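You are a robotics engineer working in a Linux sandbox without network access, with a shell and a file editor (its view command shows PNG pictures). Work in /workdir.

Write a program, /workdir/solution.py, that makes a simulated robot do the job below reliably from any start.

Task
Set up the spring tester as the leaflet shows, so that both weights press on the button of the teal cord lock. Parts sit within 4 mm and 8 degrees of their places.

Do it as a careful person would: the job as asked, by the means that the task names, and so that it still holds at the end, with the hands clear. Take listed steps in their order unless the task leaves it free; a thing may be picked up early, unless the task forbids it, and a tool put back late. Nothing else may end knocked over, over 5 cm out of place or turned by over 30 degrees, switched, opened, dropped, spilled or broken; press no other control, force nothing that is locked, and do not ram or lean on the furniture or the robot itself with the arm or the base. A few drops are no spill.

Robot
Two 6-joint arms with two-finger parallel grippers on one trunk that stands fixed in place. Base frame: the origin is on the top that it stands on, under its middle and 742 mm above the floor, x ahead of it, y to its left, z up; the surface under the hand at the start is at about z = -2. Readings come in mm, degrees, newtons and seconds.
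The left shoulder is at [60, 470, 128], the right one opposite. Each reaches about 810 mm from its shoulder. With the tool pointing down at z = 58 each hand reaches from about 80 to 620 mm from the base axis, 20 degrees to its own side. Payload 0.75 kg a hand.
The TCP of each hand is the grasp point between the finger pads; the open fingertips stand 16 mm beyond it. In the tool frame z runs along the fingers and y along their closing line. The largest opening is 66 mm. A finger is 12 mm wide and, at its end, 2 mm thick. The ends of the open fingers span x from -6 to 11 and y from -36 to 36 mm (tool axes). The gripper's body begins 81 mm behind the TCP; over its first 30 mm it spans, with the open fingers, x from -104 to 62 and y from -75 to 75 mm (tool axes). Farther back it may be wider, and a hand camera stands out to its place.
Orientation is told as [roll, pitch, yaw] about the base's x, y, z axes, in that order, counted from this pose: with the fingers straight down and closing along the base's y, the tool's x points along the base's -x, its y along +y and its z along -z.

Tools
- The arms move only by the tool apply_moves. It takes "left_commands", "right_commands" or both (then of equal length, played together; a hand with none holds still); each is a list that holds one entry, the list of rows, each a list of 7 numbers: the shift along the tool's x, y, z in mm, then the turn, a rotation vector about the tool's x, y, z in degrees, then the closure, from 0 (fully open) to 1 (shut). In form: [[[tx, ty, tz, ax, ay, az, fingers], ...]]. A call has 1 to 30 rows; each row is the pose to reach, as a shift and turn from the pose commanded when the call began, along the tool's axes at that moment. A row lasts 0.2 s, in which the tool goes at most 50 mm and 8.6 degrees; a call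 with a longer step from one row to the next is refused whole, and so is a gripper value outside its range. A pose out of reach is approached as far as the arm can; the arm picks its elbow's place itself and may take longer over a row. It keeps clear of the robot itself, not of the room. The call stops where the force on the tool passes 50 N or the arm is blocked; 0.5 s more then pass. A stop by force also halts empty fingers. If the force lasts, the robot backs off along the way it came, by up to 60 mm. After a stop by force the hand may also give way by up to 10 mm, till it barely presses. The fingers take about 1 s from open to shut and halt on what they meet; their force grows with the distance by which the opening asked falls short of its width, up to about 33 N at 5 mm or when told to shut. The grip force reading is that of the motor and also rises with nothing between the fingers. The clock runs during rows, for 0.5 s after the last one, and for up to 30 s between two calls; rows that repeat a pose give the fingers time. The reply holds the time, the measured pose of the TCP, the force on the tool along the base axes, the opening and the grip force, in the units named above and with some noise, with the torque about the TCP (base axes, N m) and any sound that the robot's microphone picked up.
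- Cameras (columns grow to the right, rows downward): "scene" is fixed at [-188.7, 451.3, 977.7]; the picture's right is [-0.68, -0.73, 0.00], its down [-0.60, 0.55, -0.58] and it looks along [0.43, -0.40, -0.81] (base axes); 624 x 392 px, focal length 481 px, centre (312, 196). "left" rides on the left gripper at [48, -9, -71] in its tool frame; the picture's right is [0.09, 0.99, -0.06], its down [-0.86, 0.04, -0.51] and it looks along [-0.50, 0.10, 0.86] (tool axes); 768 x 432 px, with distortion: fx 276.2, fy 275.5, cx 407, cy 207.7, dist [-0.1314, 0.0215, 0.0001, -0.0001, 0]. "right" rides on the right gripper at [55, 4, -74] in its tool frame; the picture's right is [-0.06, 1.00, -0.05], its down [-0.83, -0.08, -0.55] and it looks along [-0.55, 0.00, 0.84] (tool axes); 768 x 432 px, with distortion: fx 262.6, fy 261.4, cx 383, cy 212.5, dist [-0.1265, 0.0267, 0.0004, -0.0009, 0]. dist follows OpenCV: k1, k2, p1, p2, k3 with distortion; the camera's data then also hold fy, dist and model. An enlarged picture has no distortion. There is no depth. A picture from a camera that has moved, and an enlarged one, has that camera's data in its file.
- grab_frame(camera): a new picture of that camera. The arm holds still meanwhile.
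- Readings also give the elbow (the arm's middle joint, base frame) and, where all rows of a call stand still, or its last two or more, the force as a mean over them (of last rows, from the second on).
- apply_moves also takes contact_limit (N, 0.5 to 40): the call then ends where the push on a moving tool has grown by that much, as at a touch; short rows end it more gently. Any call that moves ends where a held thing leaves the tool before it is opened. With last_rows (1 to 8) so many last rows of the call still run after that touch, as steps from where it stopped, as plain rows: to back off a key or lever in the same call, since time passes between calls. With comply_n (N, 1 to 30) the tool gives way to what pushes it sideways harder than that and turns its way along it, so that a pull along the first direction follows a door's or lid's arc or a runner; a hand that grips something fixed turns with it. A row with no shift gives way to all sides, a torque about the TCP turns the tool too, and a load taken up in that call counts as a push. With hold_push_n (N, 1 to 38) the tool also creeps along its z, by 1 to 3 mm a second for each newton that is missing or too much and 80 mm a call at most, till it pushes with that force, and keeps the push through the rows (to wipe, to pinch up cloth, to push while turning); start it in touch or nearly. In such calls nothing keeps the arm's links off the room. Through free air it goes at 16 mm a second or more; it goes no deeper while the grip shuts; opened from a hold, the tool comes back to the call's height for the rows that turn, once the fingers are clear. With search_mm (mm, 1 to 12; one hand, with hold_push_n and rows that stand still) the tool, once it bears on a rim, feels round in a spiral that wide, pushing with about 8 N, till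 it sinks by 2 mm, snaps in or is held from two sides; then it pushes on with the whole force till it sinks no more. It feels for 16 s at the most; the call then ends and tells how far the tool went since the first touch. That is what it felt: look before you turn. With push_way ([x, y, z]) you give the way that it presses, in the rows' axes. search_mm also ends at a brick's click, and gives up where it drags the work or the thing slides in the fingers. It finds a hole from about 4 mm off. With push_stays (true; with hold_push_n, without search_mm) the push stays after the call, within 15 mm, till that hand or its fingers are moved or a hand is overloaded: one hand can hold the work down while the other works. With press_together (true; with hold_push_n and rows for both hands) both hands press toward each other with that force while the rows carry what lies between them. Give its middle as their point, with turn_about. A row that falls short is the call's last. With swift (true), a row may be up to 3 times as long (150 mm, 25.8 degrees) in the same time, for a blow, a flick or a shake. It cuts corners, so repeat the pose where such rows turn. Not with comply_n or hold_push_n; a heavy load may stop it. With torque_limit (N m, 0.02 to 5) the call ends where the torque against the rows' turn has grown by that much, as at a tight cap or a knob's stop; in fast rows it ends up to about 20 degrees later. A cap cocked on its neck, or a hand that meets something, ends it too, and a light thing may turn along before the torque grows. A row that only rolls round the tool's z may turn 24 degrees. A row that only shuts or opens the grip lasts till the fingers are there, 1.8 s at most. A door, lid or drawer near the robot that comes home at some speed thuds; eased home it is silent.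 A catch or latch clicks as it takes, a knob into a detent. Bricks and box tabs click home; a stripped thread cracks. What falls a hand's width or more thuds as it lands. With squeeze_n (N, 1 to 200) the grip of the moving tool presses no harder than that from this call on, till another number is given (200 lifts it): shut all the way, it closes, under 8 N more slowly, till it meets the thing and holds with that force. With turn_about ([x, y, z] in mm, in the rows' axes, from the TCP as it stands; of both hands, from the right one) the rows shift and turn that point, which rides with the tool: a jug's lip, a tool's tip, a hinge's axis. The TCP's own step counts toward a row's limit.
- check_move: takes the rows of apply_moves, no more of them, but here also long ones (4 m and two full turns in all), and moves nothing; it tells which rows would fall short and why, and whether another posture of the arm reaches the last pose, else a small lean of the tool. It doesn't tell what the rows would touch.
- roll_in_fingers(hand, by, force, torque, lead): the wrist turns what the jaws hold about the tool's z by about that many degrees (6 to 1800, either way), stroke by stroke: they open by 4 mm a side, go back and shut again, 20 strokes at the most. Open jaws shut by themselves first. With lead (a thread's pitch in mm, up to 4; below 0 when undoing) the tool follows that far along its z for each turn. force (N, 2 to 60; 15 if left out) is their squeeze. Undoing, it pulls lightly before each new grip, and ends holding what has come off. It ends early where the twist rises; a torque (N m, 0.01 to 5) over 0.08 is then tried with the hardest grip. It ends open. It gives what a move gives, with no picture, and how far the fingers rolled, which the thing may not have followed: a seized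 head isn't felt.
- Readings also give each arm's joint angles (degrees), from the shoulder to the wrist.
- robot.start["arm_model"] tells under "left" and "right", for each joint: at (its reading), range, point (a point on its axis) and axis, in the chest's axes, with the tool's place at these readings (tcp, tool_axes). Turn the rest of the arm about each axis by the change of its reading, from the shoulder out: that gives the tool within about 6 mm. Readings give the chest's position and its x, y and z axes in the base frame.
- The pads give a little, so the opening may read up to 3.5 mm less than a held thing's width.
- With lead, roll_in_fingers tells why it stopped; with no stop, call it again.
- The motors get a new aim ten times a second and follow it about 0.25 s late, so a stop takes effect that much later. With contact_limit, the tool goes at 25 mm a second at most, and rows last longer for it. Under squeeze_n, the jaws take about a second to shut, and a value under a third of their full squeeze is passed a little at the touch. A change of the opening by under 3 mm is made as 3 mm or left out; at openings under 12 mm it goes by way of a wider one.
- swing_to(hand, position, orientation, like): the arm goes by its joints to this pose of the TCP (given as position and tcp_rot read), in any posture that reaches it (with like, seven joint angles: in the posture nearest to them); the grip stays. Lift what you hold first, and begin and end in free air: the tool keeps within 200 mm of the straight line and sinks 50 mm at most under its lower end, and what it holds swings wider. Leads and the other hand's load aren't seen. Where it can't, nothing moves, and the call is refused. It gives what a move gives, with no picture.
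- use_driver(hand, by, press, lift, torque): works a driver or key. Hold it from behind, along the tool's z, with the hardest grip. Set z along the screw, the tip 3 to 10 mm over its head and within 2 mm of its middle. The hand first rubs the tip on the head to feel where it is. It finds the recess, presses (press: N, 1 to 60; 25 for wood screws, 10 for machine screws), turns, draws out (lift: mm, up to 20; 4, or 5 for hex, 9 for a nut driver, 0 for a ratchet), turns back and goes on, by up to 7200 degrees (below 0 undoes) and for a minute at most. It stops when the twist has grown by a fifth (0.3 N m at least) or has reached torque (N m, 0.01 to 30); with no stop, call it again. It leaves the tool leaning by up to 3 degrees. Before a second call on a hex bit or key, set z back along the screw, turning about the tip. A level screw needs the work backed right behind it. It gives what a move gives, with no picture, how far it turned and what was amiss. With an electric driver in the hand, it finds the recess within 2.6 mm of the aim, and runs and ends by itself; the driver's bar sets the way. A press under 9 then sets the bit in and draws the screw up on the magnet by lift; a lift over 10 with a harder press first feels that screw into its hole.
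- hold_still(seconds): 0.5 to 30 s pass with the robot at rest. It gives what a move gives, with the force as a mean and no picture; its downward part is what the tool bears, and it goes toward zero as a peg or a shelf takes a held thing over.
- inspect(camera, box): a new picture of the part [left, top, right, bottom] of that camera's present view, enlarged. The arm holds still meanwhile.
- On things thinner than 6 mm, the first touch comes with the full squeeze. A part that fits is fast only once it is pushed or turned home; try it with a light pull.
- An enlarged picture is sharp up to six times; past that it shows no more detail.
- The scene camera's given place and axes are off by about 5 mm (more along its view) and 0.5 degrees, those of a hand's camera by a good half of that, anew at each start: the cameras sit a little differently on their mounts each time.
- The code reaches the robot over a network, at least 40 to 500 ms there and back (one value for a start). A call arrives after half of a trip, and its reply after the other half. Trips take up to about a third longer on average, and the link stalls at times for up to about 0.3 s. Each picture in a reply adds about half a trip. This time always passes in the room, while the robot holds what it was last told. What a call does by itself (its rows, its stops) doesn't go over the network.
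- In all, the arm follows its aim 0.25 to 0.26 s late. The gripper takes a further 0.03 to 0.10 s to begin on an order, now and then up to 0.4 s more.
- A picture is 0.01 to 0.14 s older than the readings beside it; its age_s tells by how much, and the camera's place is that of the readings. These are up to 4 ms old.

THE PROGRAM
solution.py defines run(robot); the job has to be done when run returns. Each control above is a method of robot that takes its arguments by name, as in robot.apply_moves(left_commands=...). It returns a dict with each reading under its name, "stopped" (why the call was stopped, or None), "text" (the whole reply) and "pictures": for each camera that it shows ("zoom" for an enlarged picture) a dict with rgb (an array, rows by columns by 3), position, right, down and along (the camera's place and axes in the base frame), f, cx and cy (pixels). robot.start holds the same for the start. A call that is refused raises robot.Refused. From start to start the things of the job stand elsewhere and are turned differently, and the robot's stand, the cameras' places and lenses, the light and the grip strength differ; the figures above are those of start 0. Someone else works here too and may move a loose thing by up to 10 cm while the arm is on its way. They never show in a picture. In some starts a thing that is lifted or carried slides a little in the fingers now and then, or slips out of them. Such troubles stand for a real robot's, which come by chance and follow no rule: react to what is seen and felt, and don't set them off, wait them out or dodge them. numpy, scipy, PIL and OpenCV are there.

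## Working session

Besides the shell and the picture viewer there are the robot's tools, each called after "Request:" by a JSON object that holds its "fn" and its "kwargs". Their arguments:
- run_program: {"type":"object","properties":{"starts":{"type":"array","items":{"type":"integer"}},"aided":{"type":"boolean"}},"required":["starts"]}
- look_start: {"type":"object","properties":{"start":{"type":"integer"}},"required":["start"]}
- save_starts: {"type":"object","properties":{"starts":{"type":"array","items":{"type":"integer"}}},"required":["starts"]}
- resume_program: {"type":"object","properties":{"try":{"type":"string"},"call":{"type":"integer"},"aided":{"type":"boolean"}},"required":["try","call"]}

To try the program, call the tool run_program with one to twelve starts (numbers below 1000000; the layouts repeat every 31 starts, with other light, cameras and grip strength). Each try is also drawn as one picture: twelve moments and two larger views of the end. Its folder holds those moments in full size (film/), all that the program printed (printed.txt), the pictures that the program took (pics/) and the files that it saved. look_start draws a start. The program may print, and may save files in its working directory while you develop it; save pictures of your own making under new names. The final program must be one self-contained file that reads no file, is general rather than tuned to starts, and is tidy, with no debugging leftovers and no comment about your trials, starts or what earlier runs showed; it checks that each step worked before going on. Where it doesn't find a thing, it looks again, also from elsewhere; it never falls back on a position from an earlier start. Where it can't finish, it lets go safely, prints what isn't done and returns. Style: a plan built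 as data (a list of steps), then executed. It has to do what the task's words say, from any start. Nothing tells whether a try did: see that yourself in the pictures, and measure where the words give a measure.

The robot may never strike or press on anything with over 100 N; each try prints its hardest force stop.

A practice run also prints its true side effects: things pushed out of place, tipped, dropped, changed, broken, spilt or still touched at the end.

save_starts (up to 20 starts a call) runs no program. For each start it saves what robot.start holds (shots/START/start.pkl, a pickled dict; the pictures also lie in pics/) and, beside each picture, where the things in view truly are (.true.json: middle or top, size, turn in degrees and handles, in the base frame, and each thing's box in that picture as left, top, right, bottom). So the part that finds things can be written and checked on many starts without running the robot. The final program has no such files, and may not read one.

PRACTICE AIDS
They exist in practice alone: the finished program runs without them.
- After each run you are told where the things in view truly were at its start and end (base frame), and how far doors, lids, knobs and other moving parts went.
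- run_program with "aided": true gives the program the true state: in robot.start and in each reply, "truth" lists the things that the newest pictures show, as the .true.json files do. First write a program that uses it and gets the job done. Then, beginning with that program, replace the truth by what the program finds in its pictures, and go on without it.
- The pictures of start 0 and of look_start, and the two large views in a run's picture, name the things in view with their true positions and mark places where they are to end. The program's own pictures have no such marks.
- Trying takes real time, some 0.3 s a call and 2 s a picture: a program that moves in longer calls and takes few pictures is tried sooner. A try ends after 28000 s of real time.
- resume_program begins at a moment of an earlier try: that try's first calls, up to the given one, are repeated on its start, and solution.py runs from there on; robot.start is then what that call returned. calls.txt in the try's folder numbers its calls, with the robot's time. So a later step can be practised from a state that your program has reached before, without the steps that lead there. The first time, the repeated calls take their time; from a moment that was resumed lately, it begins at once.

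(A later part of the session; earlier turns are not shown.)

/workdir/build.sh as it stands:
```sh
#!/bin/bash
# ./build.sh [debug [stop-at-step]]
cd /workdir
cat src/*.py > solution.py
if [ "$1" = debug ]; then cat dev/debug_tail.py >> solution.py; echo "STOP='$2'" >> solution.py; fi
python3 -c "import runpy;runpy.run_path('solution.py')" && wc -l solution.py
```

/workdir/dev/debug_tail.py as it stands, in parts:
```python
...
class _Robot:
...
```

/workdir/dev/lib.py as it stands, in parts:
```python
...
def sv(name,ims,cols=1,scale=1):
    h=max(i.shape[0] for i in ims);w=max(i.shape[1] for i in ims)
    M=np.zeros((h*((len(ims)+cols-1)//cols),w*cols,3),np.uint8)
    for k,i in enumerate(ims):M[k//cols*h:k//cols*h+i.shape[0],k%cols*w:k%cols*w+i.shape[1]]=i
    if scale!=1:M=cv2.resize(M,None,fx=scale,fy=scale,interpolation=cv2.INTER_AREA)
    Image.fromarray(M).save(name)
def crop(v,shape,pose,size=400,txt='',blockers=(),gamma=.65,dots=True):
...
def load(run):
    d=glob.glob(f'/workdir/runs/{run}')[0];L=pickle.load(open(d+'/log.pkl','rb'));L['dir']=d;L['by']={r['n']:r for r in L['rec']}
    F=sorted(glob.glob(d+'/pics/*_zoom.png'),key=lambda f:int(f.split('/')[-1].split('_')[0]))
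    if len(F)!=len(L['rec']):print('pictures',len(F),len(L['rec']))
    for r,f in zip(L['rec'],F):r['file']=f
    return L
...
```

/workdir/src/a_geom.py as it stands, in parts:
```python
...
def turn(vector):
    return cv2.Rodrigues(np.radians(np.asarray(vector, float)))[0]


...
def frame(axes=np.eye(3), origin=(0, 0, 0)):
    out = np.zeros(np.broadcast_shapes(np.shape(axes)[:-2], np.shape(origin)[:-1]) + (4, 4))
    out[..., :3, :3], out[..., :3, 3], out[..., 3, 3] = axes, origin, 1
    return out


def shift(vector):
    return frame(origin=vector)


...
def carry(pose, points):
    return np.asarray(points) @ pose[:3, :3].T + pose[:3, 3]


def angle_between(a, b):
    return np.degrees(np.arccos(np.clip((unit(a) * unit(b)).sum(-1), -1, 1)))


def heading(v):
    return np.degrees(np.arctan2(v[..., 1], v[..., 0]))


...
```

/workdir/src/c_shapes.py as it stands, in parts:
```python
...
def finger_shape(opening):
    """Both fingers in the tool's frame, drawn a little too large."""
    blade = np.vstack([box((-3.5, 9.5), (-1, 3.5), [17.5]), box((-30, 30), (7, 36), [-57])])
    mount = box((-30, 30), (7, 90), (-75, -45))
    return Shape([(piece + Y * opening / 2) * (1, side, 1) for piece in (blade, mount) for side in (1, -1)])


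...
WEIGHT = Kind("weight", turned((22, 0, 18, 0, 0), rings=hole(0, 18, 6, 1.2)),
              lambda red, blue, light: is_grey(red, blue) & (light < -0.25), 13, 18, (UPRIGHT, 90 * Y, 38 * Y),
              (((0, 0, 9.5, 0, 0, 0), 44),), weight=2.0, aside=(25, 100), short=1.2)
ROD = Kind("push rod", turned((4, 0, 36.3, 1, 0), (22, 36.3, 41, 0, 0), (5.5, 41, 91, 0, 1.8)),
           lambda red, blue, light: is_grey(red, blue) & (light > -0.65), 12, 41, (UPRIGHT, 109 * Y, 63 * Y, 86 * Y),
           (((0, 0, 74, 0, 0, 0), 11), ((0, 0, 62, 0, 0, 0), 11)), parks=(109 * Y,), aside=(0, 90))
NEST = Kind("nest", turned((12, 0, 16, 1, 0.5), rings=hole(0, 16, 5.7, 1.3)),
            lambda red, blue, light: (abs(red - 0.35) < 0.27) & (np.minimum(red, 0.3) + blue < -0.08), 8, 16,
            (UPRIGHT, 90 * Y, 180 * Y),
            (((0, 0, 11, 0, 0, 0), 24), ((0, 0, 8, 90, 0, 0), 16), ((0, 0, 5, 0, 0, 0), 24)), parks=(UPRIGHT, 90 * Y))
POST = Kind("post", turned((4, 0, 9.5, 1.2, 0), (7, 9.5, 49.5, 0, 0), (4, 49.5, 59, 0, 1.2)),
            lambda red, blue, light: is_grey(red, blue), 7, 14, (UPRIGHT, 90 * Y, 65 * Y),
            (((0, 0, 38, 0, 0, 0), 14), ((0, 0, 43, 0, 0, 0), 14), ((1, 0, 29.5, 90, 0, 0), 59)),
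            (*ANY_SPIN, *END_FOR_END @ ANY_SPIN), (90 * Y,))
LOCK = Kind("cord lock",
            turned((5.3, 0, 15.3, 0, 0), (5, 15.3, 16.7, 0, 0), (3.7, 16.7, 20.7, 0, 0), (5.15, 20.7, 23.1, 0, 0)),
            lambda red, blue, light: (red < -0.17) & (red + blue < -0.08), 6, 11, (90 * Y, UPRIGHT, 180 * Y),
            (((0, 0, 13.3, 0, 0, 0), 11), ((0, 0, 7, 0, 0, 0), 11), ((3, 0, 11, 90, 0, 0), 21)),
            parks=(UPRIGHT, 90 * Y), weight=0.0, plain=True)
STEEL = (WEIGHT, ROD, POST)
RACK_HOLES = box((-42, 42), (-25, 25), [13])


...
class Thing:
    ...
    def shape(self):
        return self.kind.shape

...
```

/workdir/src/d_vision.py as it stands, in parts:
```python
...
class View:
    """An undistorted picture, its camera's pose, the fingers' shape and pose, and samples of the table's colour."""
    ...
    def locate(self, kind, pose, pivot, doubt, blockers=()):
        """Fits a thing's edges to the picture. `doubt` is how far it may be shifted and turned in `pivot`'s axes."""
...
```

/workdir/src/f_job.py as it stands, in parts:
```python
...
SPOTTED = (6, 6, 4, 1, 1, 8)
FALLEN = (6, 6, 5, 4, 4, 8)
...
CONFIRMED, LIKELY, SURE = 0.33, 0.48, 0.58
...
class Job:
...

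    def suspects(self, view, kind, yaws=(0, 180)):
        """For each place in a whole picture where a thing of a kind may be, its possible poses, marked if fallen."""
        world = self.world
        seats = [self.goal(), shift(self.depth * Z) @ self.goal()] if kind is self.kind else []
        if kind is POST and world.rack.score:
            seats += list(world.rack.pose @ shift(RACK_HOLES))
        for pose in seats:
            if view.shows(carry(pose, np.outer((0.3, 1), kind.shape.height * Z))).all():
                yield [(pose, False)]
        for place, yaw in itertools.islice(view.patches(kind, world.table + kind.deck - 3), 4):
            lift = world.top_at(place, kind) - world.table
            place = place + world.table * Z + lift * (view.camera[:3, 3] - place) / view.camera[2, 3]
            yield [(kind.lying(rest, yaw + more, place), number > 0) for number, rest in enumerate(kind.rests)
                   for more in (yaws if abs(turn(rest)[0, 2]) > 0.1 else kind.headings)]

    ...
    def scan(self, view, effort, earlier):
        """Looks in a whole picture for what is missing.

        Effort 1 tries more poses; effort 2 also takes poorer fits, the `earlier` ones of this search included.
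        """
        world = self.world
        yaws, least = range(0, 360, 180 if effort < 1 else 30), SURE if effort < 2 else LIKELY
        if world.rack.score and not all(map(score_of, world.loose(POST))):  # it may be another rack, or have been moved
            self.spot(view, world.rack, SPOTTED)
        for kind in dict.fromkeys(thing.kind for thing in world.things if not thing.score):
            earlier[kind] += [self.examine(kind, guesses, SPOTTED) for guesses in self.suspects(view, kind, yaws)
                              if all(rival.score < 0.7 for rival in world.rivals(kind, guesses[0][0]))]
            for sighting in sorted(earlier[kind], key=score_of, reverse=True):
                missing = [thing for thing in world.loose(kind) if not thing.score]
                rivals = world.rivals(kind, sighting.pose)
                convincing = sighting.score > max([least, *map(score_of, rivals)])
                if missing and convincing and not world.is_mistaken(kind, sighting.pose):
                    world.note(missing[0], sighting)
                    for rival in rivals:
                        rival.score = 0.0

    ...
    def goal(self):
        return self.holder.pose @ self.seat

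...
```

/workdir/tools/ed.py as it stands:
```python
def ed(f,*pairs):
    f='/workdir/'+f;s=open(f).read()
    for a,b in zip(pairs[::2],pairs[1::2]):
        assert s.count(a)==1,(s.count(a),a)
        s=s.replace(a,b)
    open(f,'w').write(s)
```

```bash
cd /workdir && cat > dev/p13b.py <<'E'
exec(open('/workdir/dev/lib.py').read())
d='/workdir/runs/063_start40013/pics/'
ims=[]
for n,(u,v) in {352:(.5,.48),374:(.5,.48),403:(.47,.58),491:(.46,.45),506:(.52,.6),521:(.48,.57),535:(.46,.55),552:(.8,.3)}.items():
    j=json.load(open(d+f'{n}_zoom.json'));j['rgb']=np.array(Image.open(d+f'{n}_zoom.png').convert('RGB'))
    cam=frame(np.array([j['right'],j['down'],j['along']]).T,j['position'])
    v_=View(j,cam,(finger_shape(60),shift((0,0,2000))),[])
    h,w=j['rgb'].shape[:2];ray=cam[:3,:3]@[(u*w-j['cx'])/j['f'],(v*h-j['cy'])/j['f'],1]
    P=cam[:3,3]+ray*(37-cam[2,3])/ray[2]
    res=[]
    for tilt,yaw in [(0,0)]+[(20,y) for y in range(0,360,30)]:
        pose=shift(P)@frame(turn(yaw*Z)@turn(tilt*Y))@shift(-POST.shape.middle)
        for _ in range(2):
            s=v_.locate(POST,pose,shift(carry(pose,POST.shape.middle)),FALLEN if tilt else SPOTTED);pose=s.pose
        res.append(s)
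    b=max(res,key=score_of)
    print(n,np.array([s.score for s in res]),'tilt',angle_between(b.pose[:3,2],Z).round(1),'dir',heading(b.pose[:3,2]).round())
    ims.append(crop(v_,POST.shape,b.pose,300,str(n)))
sv('/workdir/dev/p13.png',ims,4)
E
python3 dev/p13b.py
```

```text
352 [0.65 0.21 0.17 0.12 0.11 0.21 0.28 0.3  0.28 0.24 0.19 0.26 0.27] tilt 4.7 dir -102.0
374 [0.16 0.07 0.1  0.11 0.59 0.6  0.6  0.35 0.36 0.17 0.15 0.1  0.1 ] tilt 18.3 dir 144.0
403 [0.37 0.2  0.17 0.16 0.17 0.62 0.62 0.62 0.22 0.16 0.17 0.17 0.26] tilt 15.2 dir 146.0
491 [0.21 0.16 0.16 0.16 0.61 0.62 0.62 0.3  0.21 0.37 0.22 0.22 0.17] tilt 17.5 dir 123.0
506 [0.07 0.09 0.09 0.09 0.53 0.54 0.46 0.12 0.29 0.31 0.11 0.1  0.08] tilt 18.7 dir 124.0
521 [0.17 0.13 0.15 0.15 0.59 0.59 0.48 0.16 0.27 0.36 0.37 0.17 0.11] tilt 18.1 dir 125.0
535 [0.41 0.19 0.13 0.15 0.57 0.58 0.56 0.17 0.2  0.21 0.35 0.32 0.18] tilt 14.1 dir 128.0
552 [0.28 0.29 0.2  0.19 0.29 0.65 0.65 0.45 0.36 0.48 0.31 0.28 0.23] tilt 18.8 dir 147.0
```

```bash
cd /workdir && python3 - <<'E'
exec(open('/workdir/tools/ed.py').read())
ed('src/c_shapes.py','STEEL = (WEIGHT, ROD, POST)\n','STEEL = (WEIGHT, ROD, POST)\nSHALLOW = (NEST, LOCK, POST)  # these can stand cocked in the mouth of their hole\n')
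ed('src/f_job.py',
'def suspects(self, view, kind, yaws=(0, 180)):','def suspects(self, view, kind, thorough=False):',
'''        world = self.world
        seats = [self.goal()''','''        world, yaws = self.world, range(0, 360, 30 if thorough else 180)
        leans = [frame(turn(18 * turn(yaw * Z)[:, 1]), 3.5 * Z) for yaw in yaws if thorough and kind in SHALLOW]
        seats = [self.goal()''',
'                yield [(pose, False)]\n','                yield [(pose, False)] + [(pose @ lean, True) for lean in leans]\n',
'''        world = self.world
        yaws, least = range(0, 360, 180 if effort < 1 else 30), SURE if effort < 2 else LIKELY
''','''        world, least = self.world, SURE if effort < 2 else LIKELY
''',
'self.suspects(view, kind, yaws)','self.suspects(view, kind, effort > 0)')
E
cat src/*.py | diff - dev/solution_v7.py; awk 'length>120' src/*.py; ./build.sh debug
```

```text
501d500
< SHALLOW = (NEST, LOCK, POST)  # these can stand cocked in the mouth of their hole
1046c1045
<     def suspects(self, view, kind, thorough=False):
---
>     def suspects(self, view, kind, yaws=(0, 180)):
1048,1049c1047
<         world, yaws = self.world, range(0, 360, 30 if thorough else 180)
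<         leans = [frame(turn(18 * turn(yaw * Z)[:, 1]), 3.5 * Z) for yaw in yaws if thorough and kind in SHALLOW]
---
>         world = self.world
1055c1053
<                 yield [(pose, False)] + [(pose @ lean, True) for lean in leans]
---
>                 yield [(pose, False)]
1097c1095,1096
<         world, least = self.world, SURE if effort < 2 else LIKELY
---
>         world = self.world
>         yaws, least = range(0, 360, 180 if effort < 1 else 30), SURE if effort < 2 else LIKELY
1101c1100
<             earlier[kind] += [self.examine(kind, guesses, SPOTTED) for guesses in self.suspects(view, kind, effort > 0)
---
>             earlier[kind] += [self.examine(kind, guesses, SPOTTED) for guesses in self.suspects(view, kind, yaws)
1609 solution.py
```

Request:
{"fn": "resume_program", "kwargs": {"try": "063_start40013", "call": 326}}

```text
start 40013: the program crashed; ended at 693 s after 0 calls; force stops 0; side effects: none; picture: runs/064_start40013/film.png
truly, at the start (base frame, mm): tester base middle [327.0, 0.0, 2.0], turned 160.0 degrees; brass nest middle [228.0, -193.0, 1.0], turned 76.0 degrees; cord lock middle [255.0, 106.0, -2.0], turned -77.0 degrees; tester post middle [236.0, 262.0, 35.0], turned 125.0 degrees; tester post middle [284.0, 276.0, 35.0], turned -7.0 degrees; guide bridge middle [164.0, 0.0, 0.0], turned -160.0 degrees; push rod middle [82.0, 82.0, 39.0], turned 108.0 degrees; ring weight middle [230.0, 72.0, 2.0], turned 97.0 degrees; ring weight middle [432.0, -247.0, 2.0], turned 112.0 degrees; teal lock button middle [252.0, 117.0, -2.0], slid to -0.0 (shut 0.0, open 4.0); tester rack middle [272.0, 229.0, 4.0], turned -73.0 degrees; leaflet middle [538.0, 188.0, 126.0], turned -74.0 degrees; large lock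 barrel middle [309.0, -366.0, 19.0], turned -18.0 degrees; large lock barrel middle [337.0, -392.0, 19.0], turned -78.0 degrees; barrel rack middle [337.0, -392.0, 2.0], turned -43.0 degrees; large lock barrel middle [365.0, -418.0, 19.0], turned -33.0 degrees
truly, at the end (base frame, mm): tester base middle [327.0, 0.0, 2.0], turned 160.0 degrees; brass nest middle [327.0, 0.0, 13.0], turned 89.0 degrees; cord lock middle [327.0, 0.0, 21.0], turned -5.0 degrees; tester post middle [366.0, -15.0, 31.0], turned 118.0 degrees; tester post middle [279.0, 283.0, 37.0], turned -16.0 degrees; guide bridge middle [164.0, 0.0, 0.0], turned -160.0 degrees; push rod middle [82.0, 82.0, 39.0], turned 108.0 degrees; ring weight middle [230.0, 72.0, 2.0], turned 97.0 degrees; ring weight middle [432.0, -247.0, 2.0], turned 112.0 degrees; tester rack middle [272.0, 229.0, 4.0], turned -74.0 degrees; leaflet middle [538.0, 188.0, 126.0], turned -74.0 degrees; teal lock button middle [327.0, 0.0, 33.0], slid to -0.0 (shut 0.0, open 4.0); large lock barrel middle [337.0, -392.0, 19.0], turned -78.0 degrees; large lock barrel middle [365.0, -418.0, 19.0], turned -33.0 degrees; large lock barrel middle [309.0, -366.0, 19.0], turned -18.0 degrees; barrel rack middle [337.0, -392.0, 2.0], turned -43.0 degrees
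truly, parts that move: teal lock button slides from 0 (shut) to 4 (open) mm: -0 at the start, -0 to -0 on the way, -0 at the end
Traceback (most recent call last):
  File "solution.py", line 1602, in run
    try:_run(_Robot(robot))
        ~~~~^^^^^^^^^^^^^^^
  File "solution.py", line 1505, in run
    job = Job(robot)
  File "solution.py", line 1525, in g
    r=f(self,*a,**k)
  File "solution.py", line 966, in __init__
    self.arms = [Arm(robot, "left"), Arm(robot, "right")]
                 ~~~^^^^^^^^^^^^^^^
  File "solution.py", line 122, in __init__
    self.lens = robot.start["pictures"][side]
                ~~~~~~~~~~~~~~~~~~~~~~~^^^^^^
KeyError: 'left'

During handling of the above exception, another exception occurred:

Traceback (most recent call last):
  File "solution.py", line 1605, in run
    j=JOB[0];dbg('END call',j.robot.n,'t',j.arm.reply['time_s'],'cpu',round(time.process_time()))
      ~~~^^^
IndexError: list index out of range
```

```bash
cd /workdir && grep -n "robot.start\|\.start\[" src/*.py && sed -n 1,45p src/b_arm.py
```

```text
src/b_arm.py:17:        model = robot.start["arm_model"][side]
src/b_arm.py:18:        points = np.array(model["point"] + [model["tcp"]]) + robot.start["chest position"]
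src/b_arm.py:25:        self.take(robot.start)
src/b_arm.py:26:        self.lens = robot.start["pictures"][side]
# ---------------------------------------------------------------- arms

WIDEST = 66.0
FLANGE = np.array([[0.0, 0, 1], [0, 1, 0], [-1, 0, 0]])
STIFFNESS = np.array([0.9, 2.4, 2.6, 1.5, 1.5, 0.25])  # N m per degree that a joint lags
SAG = 0.14  # degrees of lag per N m of the arm's own weight
FRICTION = np.array([0.25, 0.15, 0.15, 0.1, 0.13, 0.3])  # degrees of lag without load
LOAD_FRICTION = 0.07  # and per N m of load
LOWEST, HIGHEST = np.array([[-130, -125, 14, -150, 14, -168], [130, -11, 150, 150, 122, 168]])


class Arm:
    """One arm. `q` holds the motors' angles; `offsets` turns them into the links' true angles."""

    def __init__(self, robot, side):
        self.robot, self.side = robot, side
        model = robot.start["arm_model"][side]
        points = np.array(model["point"] + [model["tcp"]]) + robot.start["chest position"]
        self.shoulder = points[1]
        self.lengths = norm(np.diff(points[[1, 3, 5, 7]], axis=0), axis=1)
        self.home = frame(TOOL_DOWN, (320, 0.9 * self.shoulder[1], 330))
        self.offsets = np.zeros(6)
        self.factors = np.tile([0.0, 1.1, 1.0, 0.85], (6, 1))  # for each joint, of the terms of its lag
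        self.doubts = np.tile(np.diag([0.1, 0.3, 0.2, 0.3]) ** 2, (6, 1, 1))
        self.take(robot.start)
        self.lens = robot.start["pictures"][side]
        self.told_mount = inverse(self.chain(self.q)[0]) @ camera_pose(self.lens)
        self.mount = self.told_mount
        self.command = None
        self.resting = False
        self.closure = 0.0
        self.load = 0.0
        self.greens = []  # the table's colour in the pictures of this hand's camera

    def chain(self, q):
        """The tool's pose, and a point and the axis of each joint."""
        q = np.asarray(q, float)
        axes, place, points, directions = np.eye(3), self.shoulder + 0 * q[..., :3], [], []
        for joint, (axis, length) in enumerate(zip((2, 1, 1, 0, 1, 0), (0, *self.lengths[:2], 0, 0, self.lengths[2]))):
            axes = axes @ turns_about(axis, q[..., joint])
            points.append(place)
            directions.append(axes[..., axis])
            place = place + length * axes[..., 0]
        return frame(axes @ FLANGE, place), np.stack(points, -2), np.stack(directions, -2)
```

Request:
{"fn": "save_starts", "kwargs": {"starts": [40013]}}

```text
shots/40013: start.pkl, pics/000_scene.true.json, pics/000_right.true.json, pics/000_left.true.json
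```

```bash
cd /workdir && ./build.sh debug && python3 - <<'E'
import pickle,json,numpy as np
s=pickle.load(open('shots/40013/start.pkl','rb'))
extra=json.loads(json.dumps({k:s[k] for k in('arm_model','chest position')},default=lambda a:np.asarray(a).tolist()))
open('solution.py','a').write(f'''
EXTRA={extra!r}
_ri=_Robot.__init__
def _rinit(s,r):
    _ri(s,r)
    pics={{c:r.grab_frame(camera=c)['pictures'][c] for c in('left','right')}}
    s.start={{**r.hold_still(seconds=0.5),**EXTRA,'pictures':pics}}
_Robot.__init__=_rinit
''')
E
tail -3 solution.py | cut -c1-200
```

```text
1609 solution.py
    pics={c:r.grab_frame(camera=c)['pictures'][c] for c in('left','right')}
    s.start={**r.hold_still(seconds=0.5),**EXTRA,'pictures':pics}
_Robot.__init__=_rinit
```

Request:
{"fn": "resume_program", "kwargs": {"try": "063_start40013", "call": 326}}

```text
start 40013: the program ran to its end; ended at 1633 s after 477 calls; force stops 0; side effects: none; picture: runs/066_start40013/film.png
truly, at the start (base frame, mm): tester base middle [327.0, 0.0, 2.0], turned 160.0 degrees; brass nest middle [228.0, -193.0, 1.0], turned 76.0 degrees; cord lock middle [255.0, 106.0, -2.0], turned -77.0 degrees; tester post middle [236.0, 262.0, 35.0], turned 125.0 degrees; tester post middle [284.0, 276.0, 35.0], turned -7.0 degrees; guide bridge middle [164.0, 0.0, 0.0], turned -160.0 degrees; push rod middle [82.0, 82.0, 39.0], turned 108.0 degrees; ring weight middle [230.0, 72.0, 2.0], turned 97.0 degrees; ring weight middle [432.0, -247.0, 2.0], turned 112.0 degrees; teal lock button middle [252.0, 117.0, -2.0], slid to -0.0 (shut 0.0, open 4.0); tester rack middle [272.0, 229.0, 4.0], turned -73.0 degrees; leaflet middle [538.0, 188.0, 126.0], turned -74.0 degrees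; large lock barrel middle [309.0, -366.0, 19.0], turned -18.0 degrees; large lock barrel middle [337.0, -392.0, 19.0], turned -78.0 degrees; barrel rack middle [337.0, -392.0, 2.0], turned -43.0 degrees; large lock barrel middle [365.0, -418.0, 19.0], turned -33.0 degrees
truly, at the end (base frame, mm): tester base middle [327.0, 0.0, 2.0], turned 160.0 degrees; brass nest middle [327.0, -1.0, 13.0], turned 89.0 degrees; cord lock middle [327.0, -1.0, 21.0], turned -6.0 degrees; tester post middle [366.0, -15.0, 31.0], turned 118.0 degrees; tester post middle [287.0, 14.0, 31.0], turned -46.0 degrees; guide bridge middle [326.0, -1.0, 58.0], turned -20.0 degrees; push rod middle [326.0, 0.0, 80.0], turned 81.0 degrees; ring weight middle [325.0, 1.0, 102.0], turned 106.0 degrees; ring weight middle [326.0, 0.0, 84.0], turned 134.0 degrees; large lock barrel middle [337.0, -392.0, 19.0], turned -78.0 degrees; large lock barrel middle [365.0, -418.0, 19.0], turned -33.0 degrees; large lock barrel middle [309.0, -366.0, 19.0], turned -18.0 degrees; barrel rack middle [337.0, -392.0, 2.0], turned -43.0 degrees; tester rack middle [272.0, 229.0, 4.0], turned -73.0 degrees; leaflet middle [538.0, 188.0, 126.0], turned -74.0 degrees; leaflet middle [629.0, -551.0, 126.0], turned -52.0 degrees
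truly, parts that move: teal lock button slides from 0 (shut) to 4 (open) mm: -0 at the start, -0 to 1.2 on the way, 1.2 at the end
The spring tester is set up.
```

```bash
cd /workdir && grep -n "STEP\|TROUBLE\|SEEK" runs/066_start40013/debug.txt; awk '/STEP second post/,/STEP bridge/' runs/066_start40013/debug.txt | grep -v "  line" | cut -c1-190 | head -30; ./build.sh && cp solution.py dev/solution_v8.py && tail -5 solution.py
```

```text
1:STEP raise both hands call 0 t 694.1 cpu 0
6:STEP measure the arms against the base call 4 t 700.3 cpu 1
48:STEP find the parts call 84 t 903.8 cpu 73
183:STEP nest into the base's pocket call 251 t 1241.8 cpu 326
192:STEP cord lock into the nest, button up call 260 t 1312.4 cpu 329
198:STEP first post into the base call 265 t 1320.5 cpu 333
205:STEP second post into the base call 271 t 1329.5 cpu 336
230:STEP bridge onto the posts call 310 t 1387.5 cpu 342
254:STEP push rod through the bridge call 347 t 1441.6 cpu 345
282:STEP first weight onto the rod call 385 t 1502.4 cpu 349
313:STEP second weight onto the rod call 432 t 1571.6 cpu 353
339:STEP check the tester from the side call 467 t 1621.2 cpu 356
343:STEP take both hands away call 472 t 1625.7 cpu 357
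STEP second post into the base call 271 t 1329.5 cpu 336
  plan post left 0.6 lean 19.0 [-37. -91. 129.  -5.  36.  22.] None 1.4 s
  go 272 left [286. 282. 102.] [-37. -96. 124.  -3.  47.  20.] off [0.6 0.4 0.7]
   sight 274 post True 0.77 [-2.42  0.75  2.91  0.56  0.4   0.08] at [286.7 278.7  39.5] z[-0.19  0.25  0.95]
   sight 275 rack True 0.89 [-2.51 -0.35  3.32  0.09  0.53  0.18] at [278.8 224.6   5.8] z[ 0. -0.  1.]
  plan post left 0.2 lean 18.0 [-38. -91. 129.  -4.  38.  21.] None 1.6 s
   settle 1 [ 0.55  0.67 -0.47] [ 0.13  0.03 -0.07]
   settle 0 [0.17 0.05 0.16] [ 0.24 -0.04 -0.13]
   grip 282 4 0.69 [-0.33  0.06  0.52  0.73  0.14  0.  ] 12.8 at [286.7 277.8  82.3] z[-0.17  0.26  0.95]
  go 283 left [294.   7.  80.] [-65. -43.  54.   7.  82.  13.] off [-0.9  0.8 -0.2]
   sight 285 base True 0.74 [ 0.05 -1.24 -0.28  0.5   0.06 -0.02] at [333.1  -5.6   2.6] z[-0.   -0.02  1.  ]
   grip 286 4 0.64 [ 0.52  0.12  1.6  -0.91  3.56  0.02] 12.8 at [293.   12.4  54.6] z[-0.01 -0.08  1.  ]
   sight 290 base True 0.74 [ 0.17  0.13  0.01 -0.03  0.02 -0.01] at [333.2  -5.5   2.6] z[-0.   -0.02  1.  ]
   grip 291 4 0.57 [ 0.04  0.02 -0.07 -0.1  -0.01  0.  ] 12.8 at [293.6   7.4  45.7] z[-0.   -0.02  1.  ]
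   settle 8 [-0.37  0.24 -0.3 ] [0.08 0.18 0.16]
   sight 309 base True 0.71 [-0.17  0.08  0.07 -0.09  0.01  0.05] at [333.   -5.4   2.6] z[-0.   -0.02  1.  ]
   sight 310 post True 0.72 [-0.18  0.52  0.47 -0.85  0.21  0.  ] at [293.7   9.7  32.3] z[ 0. -0.  1.]
STEP bridge onto the posts call 310 t 1387.5 cpu 342
1512 solution.py
            attempt(job, Step("lay the part down", Job.put_down), 2)
            attempt(job, PLAN[-1], 2)
            print("Not done: " + "; ".join(step.name for step in PLAN[number:]))
            return
    print("The spring tester is set up.")
```

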